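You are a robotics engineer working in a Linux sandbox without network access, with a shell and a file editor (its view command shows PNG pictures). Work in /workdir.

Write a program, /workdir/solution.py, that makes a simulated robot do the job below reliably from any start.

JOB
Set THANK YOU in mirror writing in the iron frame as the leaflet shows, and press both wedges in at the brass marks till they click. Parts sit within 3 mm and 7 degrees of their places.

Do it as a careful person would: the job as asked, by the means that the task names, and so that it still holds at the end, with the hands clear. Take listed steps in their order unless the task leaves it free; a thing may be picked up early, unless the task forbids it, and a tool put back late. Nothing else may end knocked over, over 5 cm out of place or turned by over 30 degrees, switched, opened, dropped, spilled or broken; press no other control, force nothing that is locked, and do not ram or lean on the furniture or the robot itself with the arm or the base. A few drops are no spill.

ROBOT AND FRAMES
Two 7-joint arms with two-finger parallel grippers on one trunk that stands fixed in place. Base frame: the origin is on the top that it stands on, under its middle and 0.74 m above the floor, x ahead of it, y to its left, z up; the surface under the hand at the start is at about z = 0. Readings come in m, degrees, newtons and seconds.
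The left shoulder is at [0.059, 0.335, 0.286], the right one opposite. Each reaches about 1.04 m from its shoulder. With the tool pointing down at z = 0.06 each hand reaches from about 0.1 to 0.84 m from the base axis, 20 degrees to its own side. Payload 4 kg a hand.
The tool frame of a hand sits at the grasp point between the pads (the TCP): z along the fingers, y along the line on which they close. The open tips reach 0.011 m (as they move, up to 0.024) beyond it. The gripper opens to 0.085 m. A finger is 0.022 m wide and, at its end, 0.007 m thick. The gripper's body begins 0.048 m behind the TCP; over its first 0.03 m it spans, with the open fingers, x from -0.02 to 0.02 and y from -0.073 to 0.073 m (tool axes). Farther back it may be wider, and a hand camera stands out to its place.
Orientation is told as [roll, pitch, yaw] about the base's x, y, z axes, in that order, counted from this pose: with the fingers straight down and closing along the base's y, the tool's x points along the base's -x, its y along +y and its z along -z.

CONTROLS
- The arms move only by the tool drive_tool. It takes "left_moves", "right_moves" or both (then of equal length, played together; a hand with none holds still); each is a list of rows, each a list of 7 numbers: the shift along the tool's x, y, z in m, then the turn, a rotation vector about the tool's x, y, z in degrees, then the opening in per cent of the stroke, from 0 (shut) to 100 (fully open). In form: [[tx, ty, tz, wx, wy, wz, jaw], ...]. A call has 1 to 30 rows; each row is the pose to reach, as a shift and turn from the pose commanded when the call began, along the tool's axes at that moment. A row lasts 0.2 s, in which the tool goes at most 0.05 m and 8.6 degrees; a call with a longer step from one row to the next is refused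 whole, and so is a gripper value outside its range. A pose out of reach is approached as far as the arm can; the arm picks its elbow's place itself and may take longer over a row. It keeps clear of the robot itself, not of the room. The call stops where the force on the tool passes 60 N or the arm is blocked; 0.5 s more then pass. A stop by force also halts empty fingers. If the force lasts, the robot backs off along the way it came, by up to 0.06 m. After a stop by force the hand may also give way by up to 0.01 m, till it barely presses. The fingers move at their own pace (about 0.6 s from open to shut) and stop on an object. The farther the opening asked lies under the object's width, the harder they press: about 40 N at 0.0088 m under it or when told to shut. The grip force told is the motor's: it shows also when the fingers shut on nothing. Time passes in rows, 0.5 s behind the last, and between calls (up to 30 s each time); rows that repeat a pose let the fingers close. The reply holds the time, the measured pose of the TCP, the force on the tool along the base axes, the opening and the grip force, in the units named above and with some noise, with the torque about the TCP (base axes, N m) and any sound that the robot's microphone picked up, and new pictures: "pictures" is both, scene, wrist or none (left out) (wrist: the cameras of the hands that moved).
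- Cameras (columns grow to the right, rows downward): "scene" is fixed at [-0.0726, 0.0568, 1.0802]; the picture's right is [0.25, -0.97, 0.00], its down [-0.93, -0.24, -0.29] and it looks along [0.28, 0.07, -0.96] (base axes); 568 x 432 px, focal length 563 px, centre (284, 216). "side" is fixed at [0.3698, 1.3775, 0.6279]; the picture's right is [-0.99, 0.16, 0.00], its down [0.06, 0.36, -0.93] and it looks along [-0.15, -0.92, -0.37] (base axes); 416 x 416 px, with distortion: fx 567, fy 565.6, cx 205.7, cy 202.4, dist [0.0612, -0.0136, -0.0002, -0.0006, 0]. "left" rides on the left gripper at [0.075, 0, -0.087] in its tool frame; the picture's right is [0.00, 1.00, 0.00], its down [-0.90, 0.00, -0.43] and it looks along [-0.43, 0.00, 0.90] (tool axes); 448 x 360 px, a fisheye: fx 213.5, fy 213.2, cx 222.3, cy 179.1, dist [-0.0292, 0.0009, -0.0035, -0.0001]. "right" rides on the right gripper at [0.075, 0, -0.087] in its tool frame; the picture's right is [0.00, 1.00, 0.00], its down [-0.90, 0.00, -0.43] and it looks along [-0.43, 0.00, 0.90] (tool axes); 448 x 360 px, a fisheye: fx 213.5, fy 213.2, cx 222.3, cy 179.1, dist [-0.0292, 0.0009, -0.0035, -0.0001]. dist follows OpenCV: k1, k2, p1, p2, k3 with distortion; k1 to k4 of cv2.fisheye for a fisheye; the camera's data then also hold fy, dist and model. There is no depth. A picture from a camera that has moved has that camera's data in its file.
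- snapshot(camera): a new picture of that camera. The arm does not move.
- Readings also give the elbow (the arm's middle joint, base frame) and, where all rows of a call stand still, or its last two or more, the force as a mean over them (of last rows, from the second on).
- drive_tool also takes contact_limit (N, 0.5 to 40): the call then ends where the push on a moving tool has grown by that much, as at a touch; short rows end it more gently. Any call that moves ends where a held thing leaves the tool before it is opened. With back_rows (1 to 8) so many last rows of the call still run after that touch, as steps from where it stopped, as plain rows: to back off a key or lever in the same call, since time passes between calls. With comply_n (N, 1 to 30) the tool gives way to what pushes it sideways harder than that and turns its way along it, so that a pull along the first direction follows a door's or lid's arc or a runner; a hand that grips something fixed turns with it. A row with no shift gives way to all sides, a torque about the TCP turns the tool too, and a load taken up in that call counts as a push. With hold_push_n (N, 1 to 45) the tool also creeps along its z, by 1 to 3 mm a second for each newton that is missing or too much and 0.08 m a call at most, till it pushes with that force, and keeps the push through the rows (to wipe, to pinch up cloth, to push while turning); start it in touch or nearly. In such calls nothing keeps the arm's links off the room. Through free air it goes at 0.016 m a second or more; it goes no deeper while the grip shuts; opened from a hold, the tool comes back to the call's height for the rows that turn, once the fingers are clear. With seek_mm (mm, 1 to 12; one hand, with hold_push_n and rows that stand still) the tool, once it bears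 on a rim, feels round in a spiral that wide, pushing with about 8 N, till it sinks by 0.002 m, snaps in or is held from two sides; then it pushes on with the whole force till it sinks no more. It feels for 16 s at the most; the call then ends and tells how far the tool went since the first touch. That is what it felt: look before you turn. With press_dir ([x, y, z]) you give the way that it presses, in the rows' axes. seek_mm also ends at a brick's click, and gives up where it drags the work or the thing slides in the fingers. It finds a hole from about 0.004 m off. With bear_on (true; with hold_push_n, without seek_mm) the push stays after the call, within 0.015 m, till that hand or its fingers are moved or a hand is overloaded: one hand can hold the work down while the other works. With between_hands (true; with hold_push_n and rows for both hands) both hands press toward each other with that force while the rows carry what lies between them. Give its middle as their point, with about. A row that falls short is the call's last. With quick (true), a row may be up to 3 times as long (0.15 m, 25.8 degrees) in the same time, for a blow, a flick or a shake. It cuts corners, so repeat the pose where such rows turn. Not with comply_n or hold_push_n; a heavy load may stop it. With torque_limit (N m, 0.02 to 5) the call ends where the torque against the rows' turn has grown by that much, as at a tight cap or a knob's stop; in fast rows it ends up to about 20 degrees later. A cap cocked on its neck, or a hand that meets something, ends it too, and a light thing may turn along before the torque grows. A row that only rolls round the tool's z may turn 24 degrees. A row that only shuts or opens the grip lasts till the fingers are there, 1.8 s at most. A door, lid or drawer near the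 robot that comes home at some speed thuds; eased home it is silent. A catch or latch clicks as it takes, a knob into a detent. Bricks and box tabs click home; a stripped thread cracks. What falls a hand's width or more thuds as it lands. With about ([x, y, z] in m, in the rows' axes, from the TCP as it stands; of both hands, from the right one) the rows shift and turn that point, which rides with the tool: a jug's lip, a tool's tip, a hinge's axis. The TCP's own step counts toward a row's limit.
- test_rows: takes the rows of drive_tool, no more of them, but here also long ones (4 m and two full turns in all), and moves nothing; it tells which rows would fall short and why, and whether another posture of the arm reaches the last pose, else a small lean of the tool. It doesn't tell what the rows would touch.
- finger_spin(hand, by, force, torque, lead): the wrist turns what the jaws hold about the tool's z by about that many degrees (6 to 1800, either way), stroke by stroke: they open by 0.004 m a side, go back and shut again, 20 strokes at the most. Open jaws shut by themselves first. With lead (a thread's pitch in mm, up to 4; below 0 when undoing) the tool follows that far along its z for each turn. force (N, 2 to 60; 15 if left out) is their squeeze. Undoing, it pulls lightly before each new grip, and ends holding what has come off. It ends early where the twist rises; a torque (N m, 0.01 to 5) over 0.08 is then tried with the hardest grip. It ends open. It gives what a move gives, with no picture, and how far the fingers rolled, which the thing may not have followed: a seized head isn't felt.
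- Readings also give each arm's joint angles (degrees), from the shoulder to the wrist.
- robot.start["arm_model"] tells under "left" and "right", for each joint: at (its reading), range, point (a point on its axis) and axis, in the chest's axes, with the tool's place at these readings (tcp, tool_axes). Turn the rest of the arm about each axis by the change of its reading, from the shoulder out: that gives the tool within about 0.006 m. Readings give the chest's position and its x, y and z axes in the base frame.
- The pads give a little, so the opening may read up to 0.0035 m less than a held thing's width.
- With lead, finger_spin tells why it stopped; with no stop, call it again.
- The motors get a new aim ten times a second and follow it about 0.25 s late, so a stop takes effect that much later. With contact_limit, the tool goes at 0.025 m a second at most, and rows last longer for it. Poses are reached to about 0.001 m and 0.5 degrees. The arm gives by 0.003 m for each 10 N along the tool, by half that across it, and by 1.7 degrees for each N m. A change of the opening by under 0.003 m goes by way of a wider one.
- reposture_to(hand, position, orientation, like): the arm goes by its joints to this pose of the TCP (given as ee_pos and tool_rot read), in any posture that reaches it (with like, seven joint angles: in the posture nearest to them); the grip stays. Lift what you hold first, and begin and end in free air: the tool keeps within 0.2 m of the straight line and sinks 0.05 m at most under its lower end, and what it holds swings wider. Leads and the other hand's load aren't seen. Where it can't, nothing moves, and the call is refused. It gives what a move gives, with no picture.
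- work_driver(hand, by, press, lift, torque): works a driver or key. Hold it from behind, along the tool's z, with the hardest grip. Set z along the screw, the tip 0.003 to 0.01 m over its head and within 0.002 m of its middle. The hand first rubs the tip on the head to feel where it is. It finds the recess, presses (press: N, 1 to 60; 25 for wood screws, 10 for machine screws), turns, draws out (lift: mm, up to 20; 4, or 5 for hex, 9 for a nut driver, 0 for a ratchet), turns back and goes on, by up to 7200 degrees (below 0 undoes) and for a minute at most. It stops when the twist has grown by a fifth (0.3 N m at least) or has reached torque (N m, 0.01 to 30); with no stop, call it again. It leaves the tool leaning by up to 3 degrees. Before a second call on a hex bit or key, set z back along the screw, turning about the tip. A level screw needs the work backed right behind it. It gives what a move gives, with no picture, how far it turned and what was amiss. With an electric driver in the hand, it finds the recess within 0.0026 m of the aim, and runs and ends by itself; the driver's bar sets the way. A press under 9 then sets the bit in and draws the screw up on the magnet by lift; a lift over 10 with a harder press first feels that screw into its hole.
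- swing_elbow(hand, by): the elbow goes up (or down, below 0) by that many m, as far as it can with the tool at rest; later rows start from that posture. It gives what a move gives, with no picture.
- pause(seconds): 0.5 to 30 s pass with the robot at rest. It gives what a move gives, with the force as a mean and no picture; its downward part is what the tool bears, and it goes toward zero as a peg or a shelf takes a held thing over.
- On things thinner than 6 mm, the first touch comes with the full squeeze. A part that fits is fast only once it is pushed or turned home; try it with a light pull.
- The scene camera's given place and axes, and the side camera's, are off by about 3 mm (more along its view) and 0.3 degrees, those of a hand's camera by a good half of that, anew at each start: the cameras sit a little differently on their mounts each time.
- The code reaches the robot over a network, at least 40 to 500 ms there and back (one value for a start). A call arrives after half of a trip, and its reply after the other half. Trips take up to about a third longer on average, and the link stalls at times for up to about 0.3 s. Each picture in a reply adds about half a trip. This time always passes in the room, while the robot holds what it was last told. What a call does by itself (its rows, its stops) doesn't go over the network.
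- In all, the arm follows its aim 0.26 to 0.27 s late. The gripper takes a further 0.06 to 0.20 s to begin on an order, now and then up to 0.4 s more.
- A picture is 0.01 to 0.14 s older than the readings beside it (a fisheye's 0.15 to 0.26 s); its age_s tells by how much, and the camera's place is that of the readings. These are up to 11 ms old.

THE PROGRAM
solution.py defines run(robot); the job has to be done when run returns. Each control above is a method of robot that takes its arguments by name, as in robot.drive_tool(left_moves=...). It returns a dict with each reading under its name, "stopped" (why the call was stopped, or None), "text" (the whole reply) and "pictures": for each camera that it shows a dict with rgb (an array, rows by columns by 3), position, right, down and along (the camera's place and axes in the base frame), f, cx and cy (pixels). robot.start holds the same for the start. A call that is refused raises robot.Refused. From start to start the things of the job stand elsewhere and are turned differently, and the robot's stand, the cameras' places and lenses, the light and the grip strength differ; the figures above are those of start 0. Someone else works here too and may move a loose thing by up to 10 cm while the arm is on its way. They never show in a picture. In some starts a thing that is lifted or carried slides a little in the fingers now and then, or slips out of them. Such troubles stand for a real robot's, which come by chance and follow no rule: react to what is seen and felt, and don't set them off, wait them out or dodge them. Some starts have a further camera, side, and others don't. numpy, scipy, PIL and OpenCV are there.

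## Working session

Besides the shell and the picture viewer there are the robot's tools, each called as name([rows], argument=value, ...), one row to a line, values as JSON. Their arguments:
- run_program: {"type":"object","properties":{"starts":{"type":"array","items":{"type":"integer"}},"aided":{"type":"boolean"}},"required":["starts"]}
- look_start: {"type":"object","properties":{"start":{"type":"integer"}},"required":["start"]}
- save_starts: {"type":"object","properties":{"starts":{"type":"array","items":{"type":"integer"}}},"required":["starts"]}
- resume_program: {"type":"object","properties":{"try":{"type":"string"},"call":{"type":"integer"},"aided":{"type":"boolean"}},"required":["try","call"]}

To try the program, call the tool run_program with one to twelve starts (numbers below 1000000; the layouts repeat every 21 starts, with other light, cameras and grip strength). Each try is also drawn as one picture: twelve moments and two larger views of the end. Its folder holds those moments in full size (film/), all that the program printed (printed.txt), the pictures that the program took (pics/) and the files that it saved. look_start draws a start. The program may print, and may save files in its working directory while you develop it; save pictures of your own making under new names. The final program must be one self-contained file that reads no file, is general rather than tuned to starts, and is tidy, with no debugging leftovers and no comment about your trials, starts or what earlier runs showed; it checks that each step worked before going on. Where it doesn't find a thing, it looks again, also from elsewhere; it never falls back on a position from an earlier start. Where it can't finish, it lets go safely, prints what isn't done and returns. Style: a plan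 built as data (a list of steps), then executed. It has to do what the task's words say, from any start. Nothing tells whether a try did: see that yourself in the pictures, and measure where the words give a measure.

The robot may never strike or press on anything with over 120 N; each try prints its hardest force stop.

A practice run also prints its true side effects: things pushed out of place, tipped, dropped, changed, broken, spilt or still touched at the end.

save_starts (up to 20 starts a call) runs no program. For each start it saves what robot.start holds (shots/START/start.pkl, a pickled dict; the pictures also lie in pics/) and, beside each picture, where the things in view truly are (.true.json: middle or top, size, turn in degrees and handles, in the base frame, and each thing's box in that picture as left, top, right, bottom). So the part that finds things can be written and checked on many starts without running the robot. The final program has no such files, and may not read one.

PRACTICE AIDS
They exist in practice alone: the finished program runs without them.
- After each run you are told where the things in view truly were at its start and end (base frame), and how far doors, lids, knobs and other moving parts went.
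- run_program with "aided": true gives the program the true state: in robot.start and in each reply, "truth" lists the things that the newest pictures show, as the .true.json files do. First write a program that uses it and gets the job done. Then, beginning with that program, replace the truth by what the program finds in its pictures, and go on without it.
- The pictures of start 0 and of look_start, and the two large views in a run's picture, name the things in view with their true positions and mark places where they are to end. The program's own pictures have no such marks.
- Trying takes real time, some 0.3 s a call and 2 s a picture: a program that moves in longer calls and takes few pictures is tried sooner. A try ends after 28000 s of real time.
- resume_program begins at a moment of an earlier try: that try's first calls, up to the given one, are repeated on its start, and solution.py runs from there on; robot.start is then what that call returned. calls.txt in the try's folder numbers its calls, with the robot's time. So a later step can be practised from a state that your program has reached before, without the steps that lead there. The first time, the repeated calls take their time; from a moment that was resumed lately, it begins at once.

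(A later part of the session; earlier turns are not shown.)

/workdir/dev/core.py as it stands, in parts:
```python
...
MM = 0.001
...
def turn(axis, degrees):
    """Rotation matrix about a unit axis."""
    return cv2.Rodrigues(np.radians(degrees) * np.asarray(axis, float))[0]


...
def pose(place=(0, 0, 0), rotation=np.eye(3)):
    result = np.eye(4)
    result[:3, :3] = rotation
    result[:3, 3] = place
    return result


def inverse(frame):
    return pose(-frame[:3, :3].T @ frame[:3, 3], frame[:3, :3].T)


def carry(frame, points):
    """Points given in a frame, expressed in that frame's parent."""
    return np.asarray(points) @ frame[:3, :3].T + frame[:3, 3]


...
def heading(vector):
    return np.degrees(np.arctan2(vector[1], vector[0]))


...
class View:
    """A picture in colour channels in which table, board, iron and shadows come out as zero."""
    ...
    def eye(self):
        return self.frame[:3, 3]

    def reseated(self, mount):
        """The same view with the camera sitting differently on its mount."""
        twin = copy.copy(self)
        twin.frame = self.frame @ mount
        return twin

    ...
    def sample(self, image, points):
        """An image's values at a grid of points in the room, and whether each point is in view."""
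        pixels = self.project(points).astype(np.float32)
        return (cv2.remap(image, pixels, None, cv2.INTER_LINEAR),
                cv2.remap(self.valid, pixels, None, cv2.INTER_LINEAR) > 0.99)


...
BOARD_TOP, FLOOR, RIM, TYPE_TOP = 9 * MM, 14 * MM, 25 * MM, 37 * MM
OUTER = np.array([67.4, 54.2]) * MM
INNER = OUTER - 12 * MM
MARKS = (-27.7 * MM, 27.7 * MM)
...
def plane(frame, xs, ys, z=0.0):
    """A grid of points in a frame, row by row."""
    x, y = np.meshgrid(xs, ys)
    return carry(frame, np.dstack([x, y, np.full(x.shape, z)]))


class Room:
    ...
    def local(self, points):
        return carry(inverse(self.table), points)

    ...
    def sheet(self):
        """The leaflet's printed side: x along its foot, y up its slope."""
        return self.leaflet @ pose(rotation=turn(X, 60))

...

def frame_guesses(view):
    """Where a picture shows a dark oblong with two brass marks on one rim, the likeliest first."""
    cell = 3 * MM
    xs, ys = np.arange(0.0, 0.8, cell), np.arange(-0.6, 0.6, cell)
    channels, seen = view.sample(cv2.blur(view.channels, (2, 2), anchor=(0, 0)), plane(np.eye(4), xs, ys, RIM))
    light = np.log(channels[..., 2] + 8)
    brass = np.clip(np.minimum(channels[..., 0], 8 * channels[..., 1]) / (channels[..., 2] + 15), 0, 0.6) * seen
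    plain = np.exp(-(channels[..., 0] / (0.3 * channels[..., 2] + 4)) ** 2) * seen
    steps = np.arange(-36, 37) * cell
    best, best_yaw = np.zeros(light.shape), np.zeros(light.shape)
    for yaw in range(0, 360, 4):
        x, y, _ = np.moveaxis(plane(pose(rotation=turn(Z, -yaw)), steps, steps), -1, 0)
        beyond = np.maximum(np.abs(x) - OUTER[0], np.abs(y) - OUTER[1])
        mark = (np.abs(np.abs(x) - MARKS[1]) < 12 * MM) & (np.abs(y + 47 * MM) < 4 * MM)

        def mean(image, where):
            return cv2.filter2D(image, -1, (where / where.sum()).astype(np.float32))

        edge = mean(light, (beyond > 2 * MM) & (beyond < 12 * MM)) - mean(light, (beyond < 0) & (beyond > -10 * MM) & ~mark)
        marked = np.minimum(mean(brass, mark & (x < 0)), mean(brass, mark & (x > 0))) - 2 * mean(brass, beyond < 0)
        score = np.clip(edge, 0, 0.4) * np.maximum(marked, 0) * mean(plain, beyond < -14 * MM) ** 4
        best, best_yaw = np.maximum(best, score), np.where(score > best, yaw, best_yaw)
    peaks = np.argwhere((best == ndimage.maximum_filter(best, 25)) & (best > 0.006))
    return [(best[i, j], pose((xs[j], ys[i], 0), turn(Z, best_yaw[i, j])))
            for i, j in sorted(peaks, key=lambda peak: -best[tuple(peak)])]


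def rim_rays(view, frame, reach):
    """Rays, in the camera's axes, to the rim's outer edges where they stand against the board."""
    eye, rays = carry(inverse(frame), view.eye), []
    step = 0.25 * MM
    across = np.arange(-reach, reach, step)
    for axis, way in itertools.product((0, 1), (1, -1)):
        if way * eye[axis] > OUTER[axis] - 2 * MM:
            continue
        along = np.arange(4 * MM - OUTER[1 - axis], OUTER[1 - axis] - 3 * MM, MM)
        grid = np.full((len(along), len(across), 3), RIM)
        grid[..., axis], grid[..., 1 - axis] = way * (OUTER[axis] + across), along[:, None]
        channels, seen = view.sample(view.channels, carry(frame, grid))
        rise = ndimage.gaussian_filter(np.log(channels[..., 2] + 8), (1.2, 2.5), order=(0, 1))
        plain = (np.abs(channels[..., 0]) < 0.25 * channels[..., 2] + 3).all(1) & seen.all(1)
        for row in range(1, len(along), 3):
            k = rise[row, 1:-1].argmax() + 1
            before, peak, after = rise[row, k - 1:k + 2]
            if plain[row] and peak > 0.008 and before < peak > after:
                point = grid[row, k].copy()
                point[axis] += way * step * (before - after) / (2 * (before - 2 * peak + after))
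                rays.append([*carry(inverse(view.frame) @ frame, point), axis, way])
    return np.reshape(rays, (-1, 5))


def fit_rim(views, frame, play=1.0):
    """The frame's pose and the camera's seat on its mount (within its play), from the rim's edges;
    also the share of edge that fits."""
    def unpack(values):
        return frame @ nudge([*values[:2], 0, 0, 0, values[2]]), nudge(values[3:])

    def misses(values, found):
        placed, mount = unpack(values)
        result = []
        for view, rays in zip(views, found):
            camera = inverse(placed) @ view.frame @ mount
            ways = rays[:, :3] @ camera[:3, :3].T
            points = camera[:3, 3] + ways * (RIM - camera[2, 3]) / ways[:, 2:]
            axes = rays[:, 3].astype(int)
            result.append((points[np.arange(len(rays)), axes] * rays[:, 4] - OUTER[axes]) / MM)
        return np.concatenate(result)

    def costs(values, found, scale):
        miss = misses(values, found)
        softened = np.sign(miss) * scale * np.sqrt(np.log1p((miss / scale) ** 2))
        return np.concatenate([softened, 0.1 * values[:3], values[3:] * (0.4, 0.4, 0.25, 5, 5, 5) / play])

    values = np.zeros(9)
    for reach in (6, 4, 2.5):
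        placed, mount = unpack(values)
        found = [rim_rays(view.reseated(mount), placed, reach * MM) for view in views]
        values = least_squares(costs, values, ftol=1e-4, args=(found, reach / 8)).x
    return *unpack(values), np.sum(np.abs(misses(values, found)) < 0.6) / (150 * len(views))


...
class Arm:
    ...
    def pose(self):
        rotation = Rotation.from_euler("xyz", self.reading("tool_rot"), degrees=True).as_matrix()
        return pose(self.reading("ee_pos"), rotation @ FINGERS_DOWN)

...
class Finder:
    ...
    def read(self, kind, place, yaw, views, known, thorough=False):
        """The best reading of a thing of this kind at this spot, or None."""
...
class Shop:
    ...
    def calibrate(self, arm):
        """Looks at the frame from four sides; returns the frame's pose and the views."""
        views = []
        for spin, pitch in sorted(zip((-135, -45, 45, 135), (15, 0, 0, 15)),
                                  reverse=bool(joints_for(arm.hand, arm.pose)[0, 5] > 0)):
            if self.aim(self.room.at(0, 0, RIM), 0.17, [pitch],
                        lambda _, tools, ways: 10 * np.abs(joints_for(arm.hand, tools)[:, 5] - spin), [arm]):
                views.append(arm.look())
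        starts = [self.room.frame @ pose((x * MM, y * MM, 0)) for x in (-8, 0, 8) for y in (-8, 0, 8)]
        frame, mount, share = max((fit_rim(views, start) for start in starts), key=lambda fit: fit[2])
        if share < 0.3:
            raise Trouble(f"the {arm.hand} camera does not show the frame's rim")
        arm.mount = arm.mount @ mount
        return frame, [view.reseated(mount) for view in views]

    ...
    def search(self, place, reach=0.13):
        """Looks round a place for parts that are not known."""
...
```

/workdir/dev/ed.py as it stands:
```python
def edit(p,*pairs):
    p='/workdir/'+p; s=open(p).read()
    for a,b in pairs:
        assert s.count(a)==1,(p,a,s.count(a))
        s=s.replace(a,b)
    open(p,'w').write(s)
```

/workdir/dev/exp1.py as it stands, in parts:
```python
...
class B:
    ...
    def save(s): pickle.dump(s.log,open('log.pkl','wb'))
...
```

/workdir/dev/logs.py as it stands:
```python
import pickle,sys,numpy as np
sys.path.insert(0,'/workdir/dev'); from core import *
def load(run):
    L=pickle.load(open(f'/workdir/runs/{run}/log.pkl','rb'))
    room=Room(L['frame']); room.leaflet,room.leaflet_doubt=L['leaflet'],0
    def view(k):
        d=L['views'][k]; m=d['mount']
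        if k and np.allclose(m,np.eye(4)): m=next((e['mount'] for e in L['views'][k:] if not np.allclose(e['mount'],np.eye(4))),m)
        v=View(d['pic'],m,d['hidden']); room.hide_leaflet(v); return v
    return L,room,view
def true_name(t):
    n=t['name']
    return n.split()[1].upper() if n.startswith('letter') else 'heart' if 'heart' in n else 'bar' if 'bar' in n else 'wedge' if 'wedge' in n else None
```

```bash
cd /workdir && cat dev/data.py; head -50 runs/022_start31/dev.txt | cut -c1-170
```

```text
import pickle,cv2,numpy as np
def load(run):
    out=[]
    for tag,h,L in pickle.load(open(f'/workdir/runs/{run}/log.pkl','rb')):
        for c,p in L['pictures'].items(): out.append(dict(tag=tag,cam=c,pic=p,L=L))
    return out
def sheet(ims,cols,s=1,out='/workdir/view/a.png',labels=None):
    ims=[np.ascontiguousarray(cv2.resize(i,None,fx=s,fy=s,interpolation=cv2.INTER_CUBIC if s>1 else cv2.INTER_AREA)) for i in ims]
    h=max(i.shape[0] for i in ims); w=max(i.shape[1] for i in ims); rows=(len(ims)+cols-1)//cols
    S=np.zeros((rows*h,cols*w,3),np.uint8)
    for k,i in enumerate(ims):
        if i.ndim==2: i=np.dstack([i]*3)
        if labels: cv2.putText(i,str(labels[k]),(2,12),0,.45,(255,255,0),1)
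        S[k//cols*h:k//cols*h+i.shape[0],k%cols*w:k%cols*w+i.shape[1]]=i
    cv2.imwrite(out,S[...,::-1])
   0.0 > park right
   4.7     #1 swing r n0 c [259.9, -158.9, 350.9] w85.1 F[0.2, -0.4, -0.6]  {'right hand out of reach, approached as far as the arm can': 'row 1'} q[26,14,54,87,-12,84,-1
   9.9     #2 drive r n21 c [224.5, -330.5, 568.6] w85.1 F[0.7, 0.2, -0.1]   q[27,-15,42,69,19,103,-18]
   9.9 > survey
  12.9     #3 drive l n10 c [40.0, 32.3, 92.9] w85.3 F[0.3, -0.4, -0.1]   q[44,55,-9,61,-4,74,131]
  14.4   look = v1 (3.9s)
  18.8     #6 drive l n13 c [-12.1, 31.8, 101.9] w85.3 F[-0.0, 0.5, -0.1]   q[64,42,14,86,-12,54,59]
  20.3   look = v2 (5.2s)
  25.1     #9 drive l n15 c [-30.8, -12.4, 102.7] w85.3 F[-0.6, 0.7, -0.2]   q[83,45,38,88,-31,58,-21]
  26.6   look = v3 (5.1s)
  29.3     #12 swing l n0 c [-30.5, -12.2, 103.2] w85.3 F[0.0, 0.3, -0.4]  {'left hand out of reach, approached as far as the arm can': 'row 1'} q[74,42,23,88,-18,54,-31]
  32.9     #13 drive l n13 c [7.3, -53.0, 91.4] w85.3 F[0.1, -0.2, 0.5]   q[89,60,45,64,-26,76,-111]
  34.4   look = v4 (4.9s)
  38.5     #16 swing l n0 c [5.3, -46.9, 91.5] w85.3 F[0.2, 0.1, 0.2]  {'left hand out of reach, approached as far as the arm can': 'row 1'} q[76,54,16,63,-1,72,-126]
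  43.0     #17 drive l n17 c [-109.6, -160.2, 152.8] w85.3 F[-0.2, -0.4, -0.1]   q[72,35,-15,88,15,54,-47]
  44.5   look = v5 (4.6s)
  50.2     #20 drive l n19 c [-221.4, -108.5, 136.2] w85.3 F[0.1, 0.1, -0.8]   q[23,48,-66,110,25,47,69]
  51.6   look = v6 (4.5s)
  51.6 > park left
  56.0     #23 swing l n0 c [-221.4, -108.6, 136.2] w85.3 F[-0.1, 0.4, -0.4]  {'left hand out of reach, approached as far as the arm can': 'row 1'} q[61,29,-3,111,-31,50,
  61.5     #24 drive l n22 c [-249.1, 270.6, 569.5] w85.3 F[-1.1, -0.3, -0.2]   q[35,-9,11,68,3,100,-3]
  66.3     #25 drive r n19 c [-50.1, 13.0, 88.7] w85.1 F[-0.1, -0.1, 0.0]   q[49,29,-6,119,25,41,-135]
  67.8   look = v7 (5.9s)
  71.5     #28 drive r n9 c [-27.2, -15.5, 103.7] w85.1 F[1.2, -0.4, -1.0]   q[16,24,-27,126,20,34,-72]
  73.0   look = v8 (4.9s)
  77.7     #31 drive r n14 c [15.9, -28.0, 102.4] w85.1 F[-0.3, -0.1, 0.4]   q[-11,32,-54,126,41,42,4]
  79.1   look = v9 (4.7s)
  81.9     #34 swing r n0 c [15.9, -28.0, 102.5] w85.1 F[0.4, -0.1, -0.4]  {'right hand out of reach, approached as far as the arm can': 'row 1'} q[5,24,-31,126,22,34,24]
  85.1     #35 drive r n11 c [51.7, -0.4, 91.9] w85.1 F[-0.1, 0.4, 0.4]   q[-23,44,-55,114,28,47,89]
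  86.6   look = v10 (5.7s)
  91.5     #38 swing r n0 c [54.6, -4.3, 91.1] w85.1 F[-0.4, -0.1, 0.2]  {'right hand out of reach, approached as far as the arm can': 'row 1'} q[9,30,-6,115,-15,43,132]
  94.1     #39 drive r n7 c [147.2, 58.2, 135.0] w85.1 F[0.3, -0.3, -0.7]   q[-2,34,-2,99,-28,56,123]
  95.6   look = v11 (4.9s)
  98.5     #42 drive r n6 c [296.5, 47.1, 133.5] w85.1 F[1.3, -0.9, 0.0]   q[-9,39,6,90,-36,56,110]
 100.0   look = v12 (4.9s)
 103.4     #45 drive r n8 c [307.2, -183.8, 145.5] w85.1 F[0.9, 0.4, -0.6]   q[-24,28,13,106,-25,55,128]
 104.8   look = v13 (4.8s)
 108.0     #48 drive r n7 c [146.3, -176.6, 146.3] w85.1 F[0.8, 1.2, -0.4]   q[-18,16,5,126,-17,49,141]
 109.5   look = v14 (5.3s)
 113.2     #51 drive r n10 c [-34.6, 44.5, 133.4] w85.1 F[0.1, 0.6, -0.5]   q[12,24,-11,121,-34,38,112]
 114.8   look = v15 (6.9s)
 118.0     #54 drive r n7 c [-201.1, 69.0, 133.6] w85.1 F[-0.6, -1.4, 0.1]   q[33,30,-17,111,-25,42,106]
 119.5   look = v16 (4.8s)
 119.5   discover = [<O [310.5, 38.3, 11.5] yaw21.5 t180 m0.04 l8.51> <heart [-95.6, -173.0, 11.5] yaw59.6 t0 m0.44 l0.17> <wedge [43.4, 166.8, 4.5] yaw3.7 t90 m0.40 l0.0
 119.5 > carry_out K at -44, 30 mm
 119.5 > inspect <O [-16.4, -82.6, 20.5] yaw46.4 t180 m0.68 l0.01>
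 141.9     #57 drive r n10 c [34.6, -82.6, 82.7] w85.1 F[0.4, 0.4, -1.4]   q[2,26,-8,130,-16,34,139]
 143.3   look = v17 (4.4s)
 143.3   refit v17 <O [-16.5, -82.2, 20.5] yaw54.8 t180 m0.74 l0.01>
 147.4     #60 drive r n10 c [-15.4, -83.4, 99.2] w85.1 F[-0.1, 0.3, 0.8]   q[74,27,24,129,14,42,43]
```

```bash
cd /workdir && cat > dev/calviews.py <<'E'
import sys,glob,os,re; sys.path.insert(0,'/workdir/dev')
from logs import *
def calsets(r):
    L=pickle.load(open(f'/workdir/runs/{r}/log.pkl','rb'))
    ks=[k for k,v in enumerate(L['views']) if np.allclose(v['mount'],np.eye(4)) and len(v['hidden'])]
    sets=[]
    for k in ks:
        if sets and sets[-1][-1]==k-1 and len(sets[-1])<4: sets[-1].append(k)
        else: sets.append([k])
    return L,sets
if __name__=='__main__':
    from PIL import Image
    rows=[]
    for r in sys.argv[1:]:
        L,sets=calsets(r); print(r,sets)
        for s in sets: rows.append(np.hstack([L['views'][k]['pic']['rgb'] for k in (s*4)[:4]]))
    Image.fromarray(np.vstack(rows)).save('/workdir/view/a.png')
E
python dev/calviews.py 022_start31 022_start33
```

```text
022_start31 [[1, 2, 3, 4], [7, 8, 9, 10]]
022_start33 [[1, 2, 3, 4], [7, 8, 9, 10]]
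```

View /workdir/view/a.png

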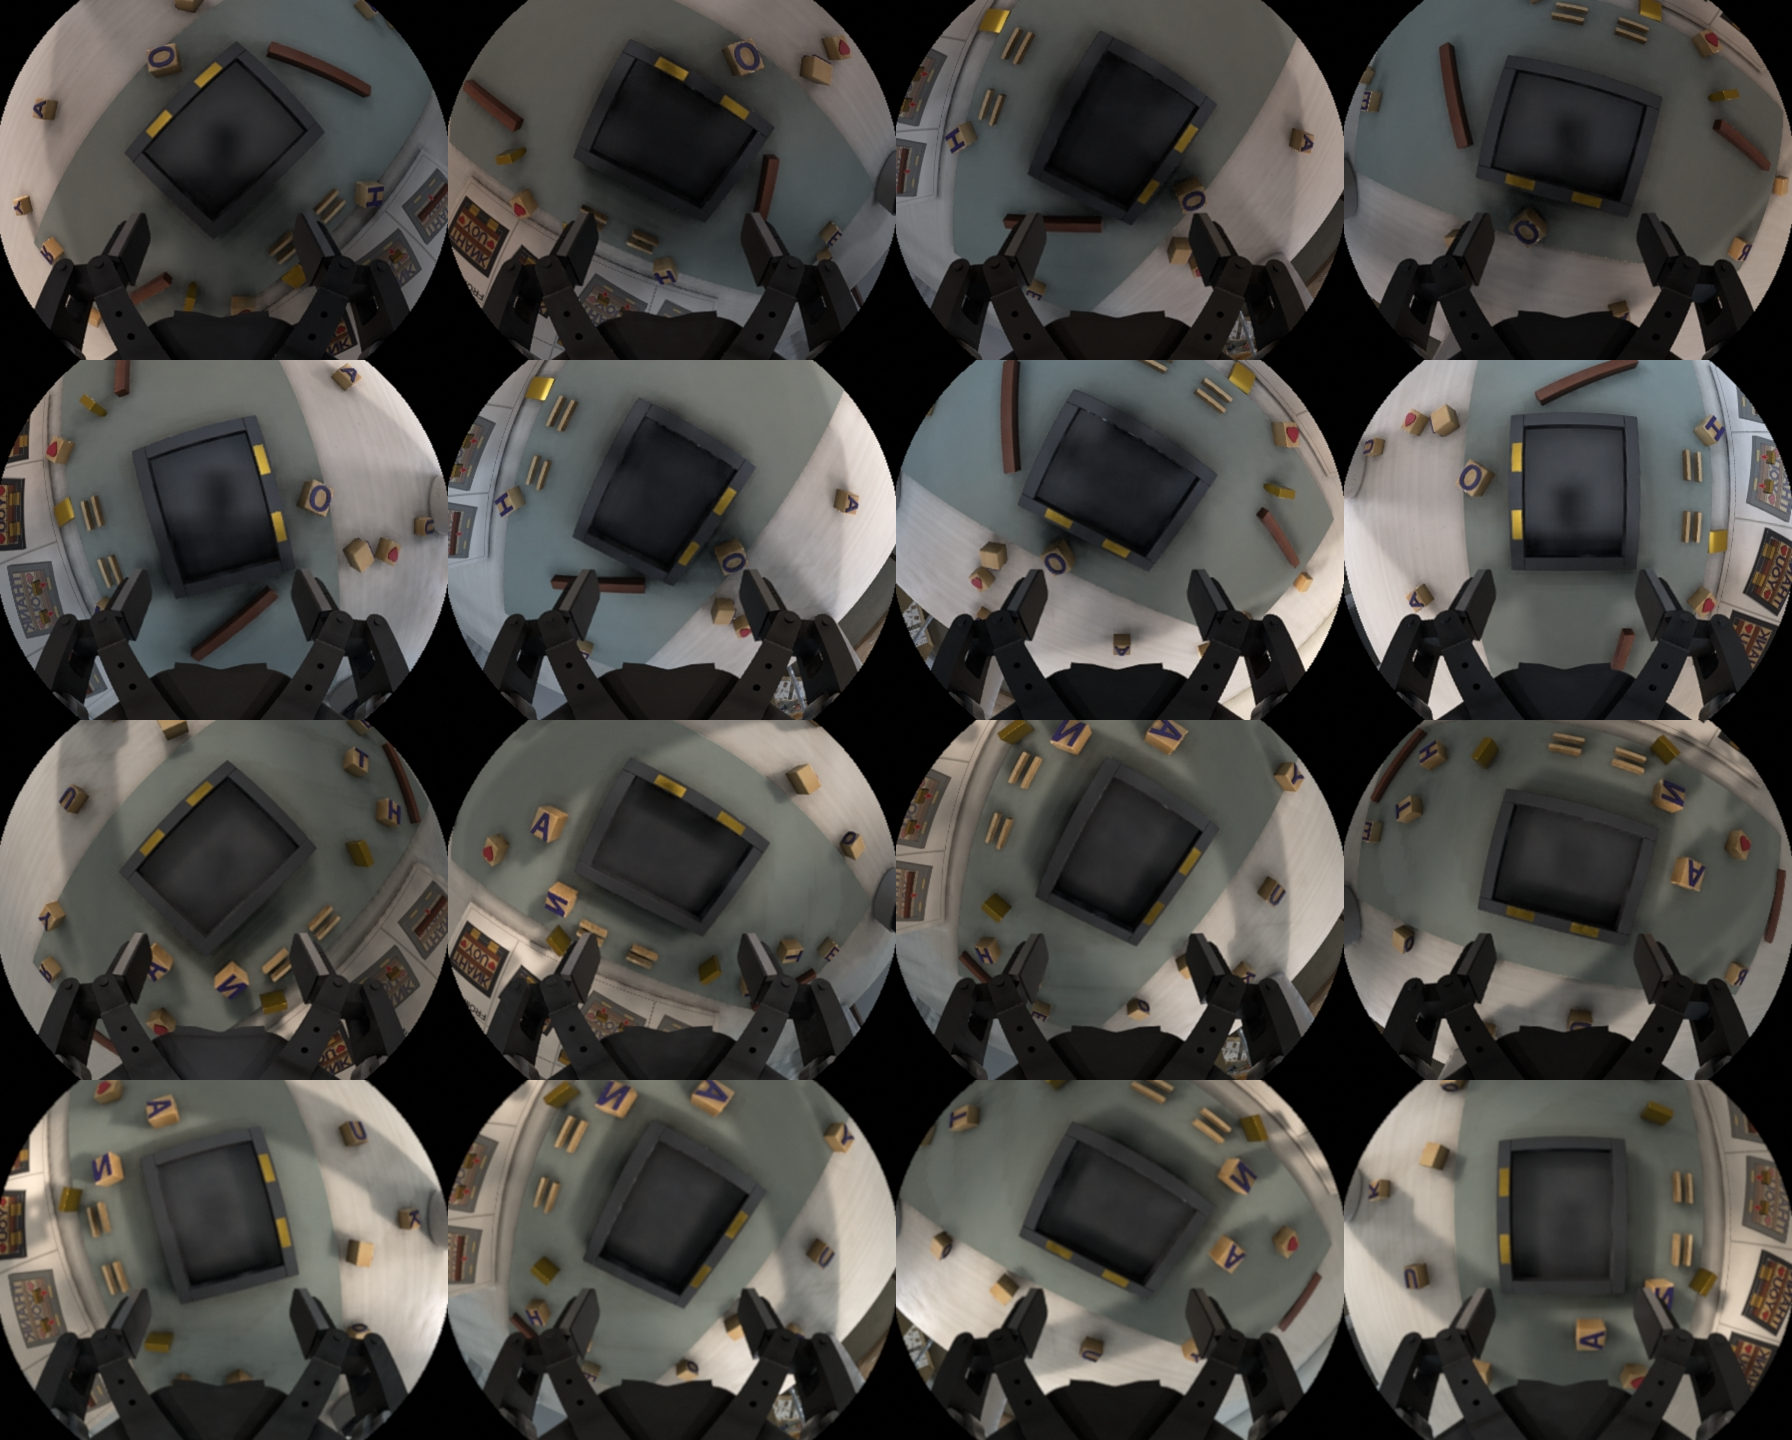

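```bash
cd /workdir && cat > dev/t_cal2.py <<'E'
import sys,glob,os,re; sys.path.insert(0,'/workdir/dev')
from calviews import *
import core as C
from data import sheet
ims=[]
for r,which in (('022_start31',0),('022_start33',1),('022_start38',0)):
    L,sets=calsets(r)
    g=frame_guesses(View(L['views'][0]['pic']))[0][1]
    T=pose((.346,-.136,0),turn(Z,-45))
    print(r,'guess',np.round(carry(inverse(T),g[:3,3])*1e3,1),heading(g[:,0]))
    views=[View(L['views'][k]['pic'],np.eye(4),L['views'][k]['hidden']) for k in sets[which]]
    for st in [g@pose((x*MM,y*MM,0)) for x in(-8,0,8) for y in (-8,0,8)]+[T]:
        f,m,s=fit_rim(views,st); print('  ',np.round(carry(inverse(T),f[:3,3])*1e3,1)[:2],np.round(m[:3,3]*1e3,1),round(s,2))
    for v in views:
        v=v.reseated(m); xs=np.arange(-85,85,.4)*MM; ys=np.arange(70,-70,-.4)*MM
        ch,_=v.sample(v.channels,plane(f,xs,ys,RIM)); im=np.dstack([np.clip(ch[...,2]*2.2,0,255).astype(np.uint8)]*3).copy()
        rays=rim_rays(v,f,2.5*MM); cam=inverse(f)@v.frame; w=rays[:,:3]@cam[:3,:3].T; p=cam[:3,3]+w*(RIM-cam[2,3])/w[:,2:]
        for q in p: cv2.circle(im,(int((q[0]*1e3+85)/.4),int((70-q[1]*1e3)/.4)),1,(255,0,0),-1)
        ims.append(im)
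sheet(ims,4)
E
python dev/t_cal2.py
```

```text
022_start31 guess [ 0.7 -2.1  0. ] -40.00000000000002
   [-6.1 -7.8] [ -1.    2.6 -13.2] 0.67
   [-6.8  3.1] [-0.7  0.5 -6.2] 0.16
   [-6.1  7.8] [ -0.9   2.7 -13.4] 0.57
   [  0.4 -12.1] [-0.8 -0.7  2.5] 0.59
   [0.4 0.1] [-0.7 -0.6  2.7] 0.71
   [0.4 0.1] [-0.7 -0.6  2.7] 0.7
   [ 7.  -7.8] [ -1.    2.4 -13.4] 0.7
   [ 7.  -7.6] [ -1.    2.3 -13.3] 0.76
   [7.  7.6] [ -1.1   2.3 -13.5] 0.6
   [0.4 0.1] [-0.7 -0.6  2.7] 0.71
022_start33 guess [-1.4  4.2  0. ] -44.00000000000002
   [-13.3   1.4] [ 1.8 -0.5  2.3] 0.46
   [-13.3   1.4] [ 1.8 -0.6  2.4] 0.45
   [-12.   11.8] [ 1.9  0.1 -1.6] 0.34
   [1.6 1.5] [ 2.  -0.8  2.5] 0.59
   [1.6 1.5] [ 2.  -0.9  2.5] 0.58
   [ 1.5 12.7] [ 2.  -0.7  2.1] 0.42
   [12.9  1.3] [ 1.7 -0.2  2. ] 0.48
   [12.9  1.3] [ 1.7 -0.2  1.9] 0.48
   [12.2 12. ] [ 2.   0.  -0.7] 0.37
   [1.6 1.5] [ 2.  -0.9  2.5] 0.58
022_start38 guess [-5.7  0.   0. ] -44.00000000000002
   [-5.9 -8.8] [ -1.2   4.3 -22.2] 0.57
   [-12.   -0.1] [-0.9  0.9 -5.1] 0.47
   [-7.5  8.5] [ -1.    3.5 -17.9] 0.43
   [  0.3 -12.7] [-1.   0.9 -5.4] 0.52
   [ 0.3 -0.1] [-0.9  0.9 -5.4] 0.68
   [ 0.2 11.7] [-1.   0.9 -5.2] 0.51
   [  0.3 -12.7] [-1.   0.9 -5.4] 0.52
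   [ 0.3 -0.1] [-0.9  0.9 -5.3] 0.68
   [ 0.2 11.7] [-1.   0.9 -5.2] 0.51
   [ 0.3 -0.1] [-0.9  0.9 -5.3] 0.68
```

View /workdir/view/a.png

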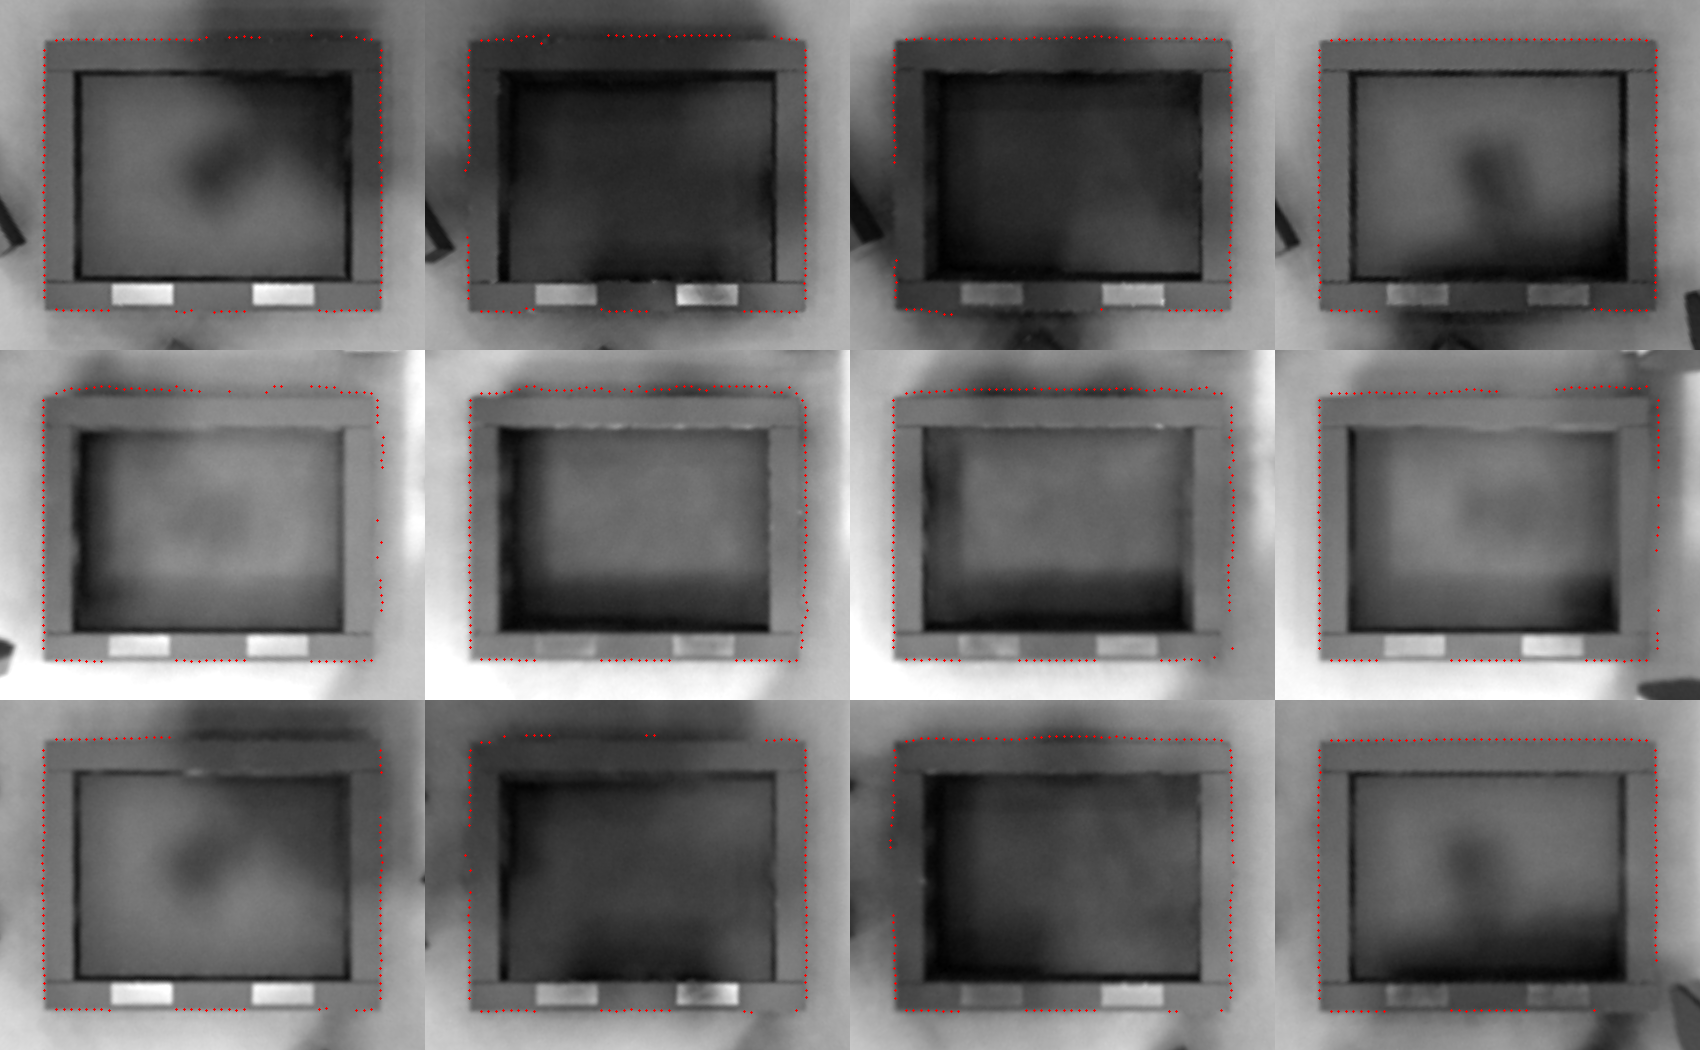

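```bash
cd /workdir && cp -r src dev/src_022 && nproc && cat dev/ed.py && python - <<'E'
import sys; sys.path.insert(0,'dev')
from ed import edit
s=open('src/d_room.py').read()
a=s.index('def rim_rays'); b=s.index('def fit_rim')
new='''def on_marks(views, frame):
    """The frame's pose, moved so that its brass marks lie where the views show them."""
    xs, ys = np.arange(-80, 81) * MM, np.arange(-88, -6) * MM
    pattern = np.zeros((26, 101), np.float32)
    for x in MARKS:
        pattern[8:18, round(x / MM) + 38:round(x / MM) + 63] = 1

    def match(yaw):
        turned = frame @ pose(rotation=turn(Z, yaw))
        brass = sum(view.sample(brassiness(view.channels), plane(turned, xs, ys, RIM))[0] for view in views)
        _, score, _, (x, y) = cv2.minMaxLoc(cv2.matchTemplate(brass, pattern, cv2.TM_CCOEFF_NORMED))
        return score, turned @ pose(((x - 30) * MM, (y - 28) * MM, 0))

    return max(map(match, range(-10, 11)), key=lambda found: found[0])[1]


def rim_rays(view, frame, reach):
    """Rays, in the camera's axes, to the rim's outer and inner edges, each with the axis and the place of its edge."""
    eye, rays = carry(inverse(frame), view.eye), []
    step, margin = 0.25 * MM, 12
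    across = np.arange(-reach - margin * step, reach + margin * step, step)
    for half, axis, way in itertools.product((OUTER, INNER), (0, 1), (1, -1)):
        if way * eye[axis] > half[axis] - 2 * MM:
            continue
        along = np.arange(4 * MM - half[1 - axis], half[1 - axis] - 3 * MM, MM)
        grid = np.full((len(along), len(across), 3), RIM)
        grid[..., axis], grid[..., 1 - axis] = way * (half[axis] + across), along[:, None]
        channels, seen = view.sample(view.channels, carry(frame, grid))
        light = channels[..., 2] / (channels[..., 2].mean(1, keepdims=True) + 8)
        fine, broad = (ndimage.gaussian_filter(light, (1.5, sigma), order=(0, 1), mode="nearest") for sigma in (2.0, 7.0))
        rise = (np.abs(fine - broad) * (fine * (fine - broad) > 0) if half is OUTER else np.minimum(fine - broad, 2 * fine))[:, margin:-margin]
        plain = ((np.abs(channels[..., 0]) < 0.25 * channels[..., 2] + 3) & seen)[:, margin:-margin].all(1)
        for row in range(1, len(along), 3):
            k = rise[row, 1:-1].argmax() + 1
            before, peak, after = rise[row, k - 1:k + 2]
            if plain[row] and peak > 0.004 and before < peak > after:
                point = grid[row, margin + k].copy()
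                point[axis] += way * step * (before - after) / (2 * (before - 2 * peak + after))
                rays.append([*carry(inverse(view.frame) @ frame, point), axis, way * half[axis]])
    return np.reshape(rays, (-1, 5))


'''
open('src/d_room.py','w').write(s[:a]+new+s[b:])
edit('src/d_room.py',
("(points[np.arange(len(rays)), axes] * rays[:, 4] - OUTER[axes]) / MM","(points[np.arange(len(rays)), axes] - rays[:, 4]) / MM"),
("    brass = np.clip(np.minimum(channels[..., 0], 8 * channels[..., 1]) / (channels[..., 2] + 15), 0, 0.6) * seen\n","    brass = brassiness(channels) * seen\n"),
("def frame_guesses(view):",'''def brassiness(channels):
    return np.clip(np.minimum(channels[..., 0], 8 * channels[..., 1]) / (channels[..., 2] + 15), 0, 0.6)


def frame_guesses(view):'''),
("/ (150 * len(views))","/ (250 * len(views))"),
("for reach in (6, 4, 2.5):","for reach in (5, 3.5, 2):"),
)
edit('src/h_shop.py',("""        starts = [self.room.frame @ pose((x * MM, y * MM, 0)) for x in (-8, 0, 8) for y in (-8, 0, 8)]
        frame, mount, share = max((fit_rim(views, start) for start in starts), key=lambda fit: fit[2])
""","""        frame, mount, share = fit_rim(views, on_marks(views, self.room.frame))
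"""))
E
python dev/build.py
cat > dev/t_cal3.py <<'E'
import sys,glob,os,re; sys.path.insert(0,'/workdir/dev')
os.environ['OMP_NUM_THREADS']='1'
from calviews import *
import core as C
from multiprocessing import Pool
cv2.setNumThreads(1)
def one(r):
    try: L,sets=calsets(r)
    except Exception as e: return []
    out=[]
    if not sets or len(L['views'][0]['hidden']): return []
    g=frame_guesses(View(L['views'][0]['pic']))[0][1]
    T=pose((.3459,-.1362,0),turn(Z,-45)) if g[1,3]<0 else pose((.298,.1088,0),turn(Z,-90))
    for st in sets[:2]:
        if len(st)<3: continue
        views=[View(L['views'][k]['pic'],np.eye(4),L['views'][k]['hidden']) for k in st]
        f0=on_marks(views,g); f,m,s=fit_rim(views,f0)
        old=L['views'][st[-1]+1]['mount']
        res={}
        for v in views:
            v=v.reseated(m); rays=rim_rays(v,f,2*MM); cam=inverse(f)@v.frame; w=rays[:,:3]@cam[:3,:3].T; p=cam[:3,3]+w*(RIM-cam[2,3])/w[:,2:]
            miss=(p[np.arange(len(p)),rays[:,3].astype(int)]-rays[:,4])*np.sign(rays[:,4])*1e3
            for a,b,c in zip(rays[:,3],rays[:,4],miss): res.setdefault(round(abs(b)*1e3),[]).append(c)
        e=lambda f: np.r_[carry(inverse(T),f[:3,3])[:2]*1e3,heading((inverse(T)@f)[:,0])]
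        out.append((r,e(f0),e(f),np.r_[m[:3,3]*1e3],old[:3,3]*1e3,s,[np.median(res[k]) for k in sorted(res)],[len(res[k]) for k in sorted(res)]))
    return out
if __name__=='__main__':
    runs=[os.path.basename(p) for p in sorted(glob.glob('/workdir/runs/0[12]*'))]
    R=[x for o in Pool(os.cpu_count()).map(one,runs) for x in o]
    np.set_printoptions(precision=1,suppress=True,floatmode='fixed')
    if len(sys.argv)>1:
      for x in R: print(x[0][:3]+x[0][9:],x[1],x[2],x[3],x[4],f'{x[5]:.2f}',np.array(x[6]))
    np.set_printoptions(precision=2)
    for j,n in((1,'marks'),(2,'frame'),(3,'mount'),(6,'resid')): A=np.array([x[j] for x in R]); print(n,A.mean(0),A.std(0),np.abs(A).max(0))
    print('share',min(x[5] for x in R),np.median([x[5] for x in R]),len(R))
E
time python dev/t_cal3.py v
```

```text
2
def edit(p,*pairs):
    p='/workdir/'+p; s=open(p).read()
    for a,b in pairs:
        assert s.count(a)==1,(p,a,s.count(a))
        s=s.replace(a,b)
    open(p,'w').write(s)
2126 lines
01235 [ 0.5  1.0 -0.0] [ 0.2 -0.1  0.1] [-1.7 -0.3 -3.5] [-1.6 -0.1 -3.7] 0.88 [ 0.0 -0.0  0.1 -0.1]
01235 [-0.5 -0.0 -0.0] [ 0.1 -0.1  0.2] [ 0.7 -1.7 -3.0] [ 0.6 -1.4 -3.3] 0.89 [ 0.1  0.0  0.1 -0.1]
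01429 [ 0.0  0.2 -0.0] [-0.0 -0.2 -0.3] [0.1 1.4 0.5] [0.3 1.5 0.3] 0.83 [ 0.0 -0.1  0.2 -0.1]
01429 [ 0.0 -0.8 -0.0] [-0.0 -0.3 -0.0] [ 0.5 -0.5  4.8] [ 0.3 -0.2  4.5] 0.88 [ 0.1 -0.0  0.2 -0.1]
01630 [-1.1 -0.2  1.0] [-0.1  0.0  0.1] [ 1.1 -1.2  3.3] [ 1.2 -1.3  3.0] 0.90 [ 0.1 -0.0  0.2 -0.1]
01630 [-1.0 -1.0 -0.0] [-0.2 -0.1  0.2] [ 1.2 -0.4  3.3] [ 1.1 -0.2  2.9] 0.90 [ 0.1  0.0  0.1 -0.1]
01640 [0.8 1.0 0.0] [ 0.2 -0.2  0.1] [ 1.0 -0.4 -1.3] [ 1.2 -0.4 -1.6] 0.89 [ 0.0 -0.0  0.1 -0.1]
01640 [-1.2  0.0  0.0] [0.1 0.0 0.1] [ 0.8 -2.0 -1.3] [ 0.8 -1.7 -1.6] 0.88 [ 0.2  0.0  0.1 -0.2]
01832 [-0.2 -2.0  0.0] [-0.2 -0.0 -0.1] [ 3.1 -0.1  4.4] [3.2 0.1 4.1] 0.89 [ 0.2 -0.1  0.2 -0.1]
01832 [-0.2  2.0  0.0] [-0.3  0.1 -0.3] [ 0.2 -0.3 -4.8] [ 0.2  0.0 -5.0] 0.80 [ 0.1  0.1  0.1 -0.2]
01836 [-0.4  1.3 -0.0] [-0.0 -0.4  0.0] [ 0.1  0.9 -2.2] [ 0.3  1.1 -2.6] 0.89 [ 0.1 -0.0  0.2 -0.1]
01836 [ 0.6  0.3 -0.0] [-0.1 -0.5 -0.3] [-2.7  0.9  4.3] [-2.7  1.0  3.9] 0.90 [ 0.1 -0.0  0.2 -0.1]
01926 [-0.2  1.0  0.0] [0.1 0.0 0.2] [ 0.4  1.3 -0.9] [ 0.5  1.3 -1.3] 0.93 [ 0.1 -0.0  0.2 -0.1]
01926 [0.8 2.0 0.0] [0.0 0.2 0.1] [-0.3  1.4 -2.0] [-0.4  1.5 -2.3] 0.92 [ 0.1  0.0  0.1 -0.1]
01941 [-0.4  0.3 -0.0] [ 0.1 -0.3  0.2] [ 0.4 -0.9 -0.4] [ 0.6 -0.8 -0.7] 0.85 [ 0.0 -0.0  0.0 -0.0]
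01941 [-1.4 -0.7 -0.0] [ 0.2 -0.0  0.1] [1.9 0.1 1.6] [0.0 0.0 0.0] 0.88 [ 0.1  0.0  0.1 -0.1]
02041 [-0.4  0.3 -0.0] [ 0.0 -0.3  0.2] [ 0.7 -1.0 -0.3] [ 0.8 -1.0 -0.6] 0.86 [ 0.1 -0.1  0.0 -0.0]
02041 [-0.4  0.3 -0.0] [ 0.1 -0.4  0.1] [1.6 0.5 1.6] [1.4 0.7 1.3] 0.91 [ 0.1  0.0  0.2 -0.1]
02127 [-0.2  0.0  0.0] [-0.2  0.0 -0.2] [1.4 0.6 2.6] [1.3 0.7 2.4] 0.88 [ 0.1 -0.1  0.2 -0.1]
02127 [ 1.9  1.1 -1.0] [-0.0 -0.1  0.1] [-0.8  2.3  1.5] [-0.8  2.5  1.2] 0.92 [ 0.1 -0.0  0.1 -0.1]
02128 [-0.4  1.3 -0.0] [ 0.0 -0.1 -0.0] [ 0.0  0.6 -3.2] [ 0.0  0.7 -3.6] 0.88 [ 0.1 -0.0  0.1 -0.1]
02128 [-1.4  2.3  1.0] [-0.2 -0.1  0.1] [3.4 0.8 0.1] [ 3.3  0.9 -0.2] 0.83 [ 0.2 -0.0  0.0 -0.1]
02134 [ 0.5 -0.0 -0.0] [-0.3 -0.2  0.2] [0.7 1.6 1.1] [0.6 1.6 0.8] 0.89 [ 0.1 -0.0  0.1 -0.1]
02134 [-0.5  1.0 -0.0] [-0.4  0.1  0.1] [ 0.3  0.2 -2.2] [ 0.1  0.4 -2.5] 0.88 [ 0.1  0.0  0.2 -0.2]
02145 [ 0.5 -0.8 -0.0] [ 0.3 -0.1  0.0] [0.2 0.1 2.5] [0.2 0.2 2.1] 0.85 [ 0.2 -0.1  0.1 -0.1]
02145 [ 0.5  1.2 -0.0] [ 0.4  0.1 -0.1] [0.1 2.1 0.9] [0.1 2.3 0.5] 0.91 [ 0.1  0.0  0.2 -0.1]
02231 [ 0.6  0.1 -0.0] [ 0.4  0.2 -0.1] [-0.7 -0.7  2.9] [ -1.0   2.3 -13.3] 0.87 [ 0.0 -0.0  0.1 -0.1]
02231 [-0.4  1.1 -0.0] [0.3 0.3 0.2] [ 1.2 -0.3  0.5] [ 1.2 -0.1  0.2] 0.89 [ 0.1  0.0  0.2 -0.2]
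02233 [-0.5  1.5 -0.0] [-0.1 -0.2 -0.0] [ 0.1 -2.0 -2.3] [ 0.2 -2.8  3.6] 0.80 [ 0.1 -0.3  0.3 -0.0]
02233 [-0.5  1.5 -0.0] [-0.3 -0.2  0.1] [ 1.9 -0.0 -1.6] [  2.1   3.5 -17.7] 0.76 [-0.0 -0.3  0.3 -0.0]
02237 [ 0.8  1.2 -0.0] [0.2 0.1 0.1] [ 2.4  1.9 -0.0] [ 2.5  1.9 -0.0] 0.87 [ 0.0 -0.2  0.2 -0.0]
02237 [-0.2  0.2 -0.0] [ 0.1  0.0 -0.1] [ 2.4 -0.1  3.1] [2.5 0.2 3.2] 0.85 [ 0.1 -0.1  0.2 -0.1]
02238 [ 0.3  1.2 -0.0] [ 0.1 -0.3  0.1] [-1.0  0.8 -5.3] [-0.9  0.9 -5.4] 0.81 [-0.0 -0.1  0.1 -0.0]
02238 [ 0.3  2.2 -0.0] [ 0.1 -0.0  0.2] [1.6 1.7 3.1] [1.5 1.9 3.0] 0.88 [ 0.0 -0.1  0.2 -0.1]
02239 [-0.4  1.1 -0.0] [-0.2 -0.1  0.1] [-0.4 -1.1 -3.5] [-0.4 -1.1 -3.8] 0.88 [ 0.0 -0.0  0.1 -0.1]
02239 [-0.4  0.1 -0.0] [-0.3 -0.2 -0.1] [-0.6  0.5  0.0] [-0.7  0.6 -0.3] 0.90 [ 0.2 -0.0  0.1 -0.1]
02243 [ 0.5  1.0 -0.0] [ 0.1 -0.2 -0.1] [ 1.3  1.8 -0.8] [ 1.2  1.9 -1.1] 0.90 [ 0.2 -0.0  0.2 -0.2]
02243 [-0.5 -0.0 -0.0] [-0.0 -0.1 -0.1] [ 1.0 -0.2  0.0] [ 1.0  0.1 -0.1] 0.86 [ 0.1 -0.0  0.1 -0.2]
02244 [ 0.4  0.3 -0.0] [ 0.1  0.1 -0.0] [-0.8 -0.4  1.3] [-0.8 -0.3  0.9] 0.90 [ 0.1 -0.1  0.2 -0.1]
02244 [-1.6  2.4  1.0] [ 0.0  0.0 -0.0] [ 2.5  0.1 -3.2] [ 2.5  0.3 -3.2] 0.85 [ 0.1  0.1  0.0 -0.1]
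02246 [ 0.8  0.5 -0.0] [ 0.1 -0.2  0.2] [ 2.0  0.5 -0.7] [ 1.9  0.6 -1.0] 0.85 [ 0.1 -0.1  0.2 -0.1]
02246 [-1.2  0.5 -0.0] [ 0.0 -0.2 -0.2] [1.5 1.0 0.4] [0.0 0.0 0.0] 0.89 [ 0.2 -0.1  0.2 -0.2]
02253 [-0.2  2.0  0.0] [-0.1 -0.2  0.0] [-0.4  2.4 -4.7] [-0.4  2.5 -5.0] 0.90 [ 0.1 -0.1  0.2 -0.1]
02253 [ 0.9  1.1 -1.0] [ 0.2 -0.2 -0.2] [-0.6  1.3 -2.9] [-0.5  1.3 -3.2] 0.85 [ 0.2 -0.0  0.1 -0.1]
02255 [ 0.2  1.1 -0.0] [ 0.1 -0.6  0.0] [-1.0  0.8 -4.7] [-0.8  0.8 -4.9] 0.84 [-0.0 -0.0  0.1 -0.1]
02255 [ 0.2  0.1 -0.0] [-0.0 -0.7  0.3] [-0.1 -1.8 -4.8] [-0.2 -1.4 -5.1] 0.80 [ 0.1  0.0  0.1 -0.2]
marks [-0.10  0.66  0.02] [0.71 0.92 0.33] [1.94 2.37 1.00]
frame [ 0.01 -0.12  0.02] [0.18 0.20 0.14] [0.40 0.69 0.29]
mount [ 0.58  0.26 -0.35] [1.23 1.12 2.71] [3.43 2.40 5.34]
resid [ 0.09 -0.04  0.14 -0.10] [0.06 0.08 0.06 0.05] [0.19 0.32 0.31 0.21]
share 0.757 0.881 46
real	1m37.987s
user	2m15.605s
sys	0m1.462s
```

```bash
cd /workdir && cat > dev/t_follow.py <<'E'
import sys,glob,os,re; sys.path.insert(0,'/workdir/dev')
os.environ['OMP_NUM_THREADS']='1'
from logs import *
from multiprocessing import Pool
cv2.setNumThreads(1)
def one(r):
    L,room,view=load(r); out=[]; done=set()
    for line in open(f'/workdir/runs/{r}/dev.txt'):
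        m=re.search(r'locate (\w+) v(\d+) .* frame \[(.*), (.*)\]',line)
        if not m or m[2] in done: continue
        done.add(m[2]); k=int(m[2]); old=np.array([float(m[3]),float(m[4])])
        v=view(k); f,_,s=fit_rim([v],room.table@pose((*(old+(.7,-.7))*MM,0)),play=0.01)
        tr=next(t for t in L['views'][k]['truth'] if 'frame' in t['name'])
        out.append((r,k,m[1],old,room.local(f[:3,3])[:2]*1e3,room.local(np.array(tr['centre']))[:2]*1e3,s,heading((inverse(room.table)@f)[:,0])))
    return out
if __name__=='__main__':
    runs=['022_start%d'%k for k in (37,38,39,43,44,46,53,55)]
    np.set_printoptions(precision=1,suppress=True,floatmode='fixed')
    for o in Pool(2).map(one,runs):
        A=np.array([np.r_[x[3]-x[5],x[4]-x[5],x[6],x[7]] for x in o])
        print(o[0][0],len(o),'old sd',A[:,:2].std(0).round(2).tolist(),'new',A[:,2:4].std(0).round(2).tolist(),'share',A[:,4].min().round(2),np.median(A[:,4]).round(2),'yaw',np.abs(A[:,5]).max().round(2))
        for x in o:
            if np.abs(x[3]-x[4]).max()>.7 or x[6]<.25: print('    ',*x[1:6],round(x[6],2))
E
time python dev/t_follow.py
```

```text
022_start37 15 old sd [0.45, 0.22] new [0.37, 0.28] share 0.32 0.52 yaw 0.32
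     28 K [0.7 0.2] [ 0.0 -0.6] [-0.3 -0.1] 0.67
022_start38 22 old sd [0.46, 0.25] new [0.41, 0.24] share 0.28 0.54 yaw 0.49
     24 N [-1.0 -0.0] [ 0.0 -0.5] [-0.2  0.1] 0.38
     27 A [-1.0 -0.0] [ 0.1 -0.6] [-0.2  0.1] 0.43
     33 T [ 0.3 -0.8] [-0.5 -0.8] [-0.2  0.1] 0.28
     36 bar [ 0.4 -0.7] [-0.4 -0.7] [-0.2  0.1] 0.48
     60 heart [-0.2 -0.4] [-1.0 -0.2] [-0.2  0.1] 0.42
022_start39 15 old sd [0.32, 0.27] new [0.37, 0.28] share 0.3 0.5 yaw 0.19
     28 A [-0.2  0.6] [ 0.3 -0.4] [0.2 0.3] 0.41
022_start43 16 old sd [0.51, 0.37] new [0.47, 0.38] share 0.3 0.47 yaw 0.3
     33 T [-0.2  0.2] [-1.4  0.1] [-0.1  0.3] 0.32
     39 heart [-1.3 -0.3] [ 0.1 -0.2] [-0.1  0.3] 0.43
     60 O [-0.8 -0.0] [0.0 0.1] [-0.1  0.3] 0.46
022_start44 16 old sd [0.58, 0.17] new [0.48, 0.27] share 0.3 0.51 yaw 0.17
     41 T [ 0.7 -0.1] [-0.1 -0.0] [-0.1  0.1] 0.32
     76 heart [0.8 0.3] [-0.2  0.6] [-0.1  0.1] 0.38
022_start46 16 old sd [0.48, 0.22] new [0.45, 0.3] share 0.32 0.54 yaw 0.33
022_start53 15 old sd [0.4, 0.2] new [0.49, 0.31] share 0.36 0.48 yaw 0.38
022_start55 15 old sd [0.26, 0.24] new [0.42, 0.21] share 0.28 0.46 yaw 0.36
     78 bar [-0.6  0.1] [-1.5  0.1] [-0.1  0.7] 0.28
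real	0m14.476s
user	0m17.533s
sys	0m0.638s
```

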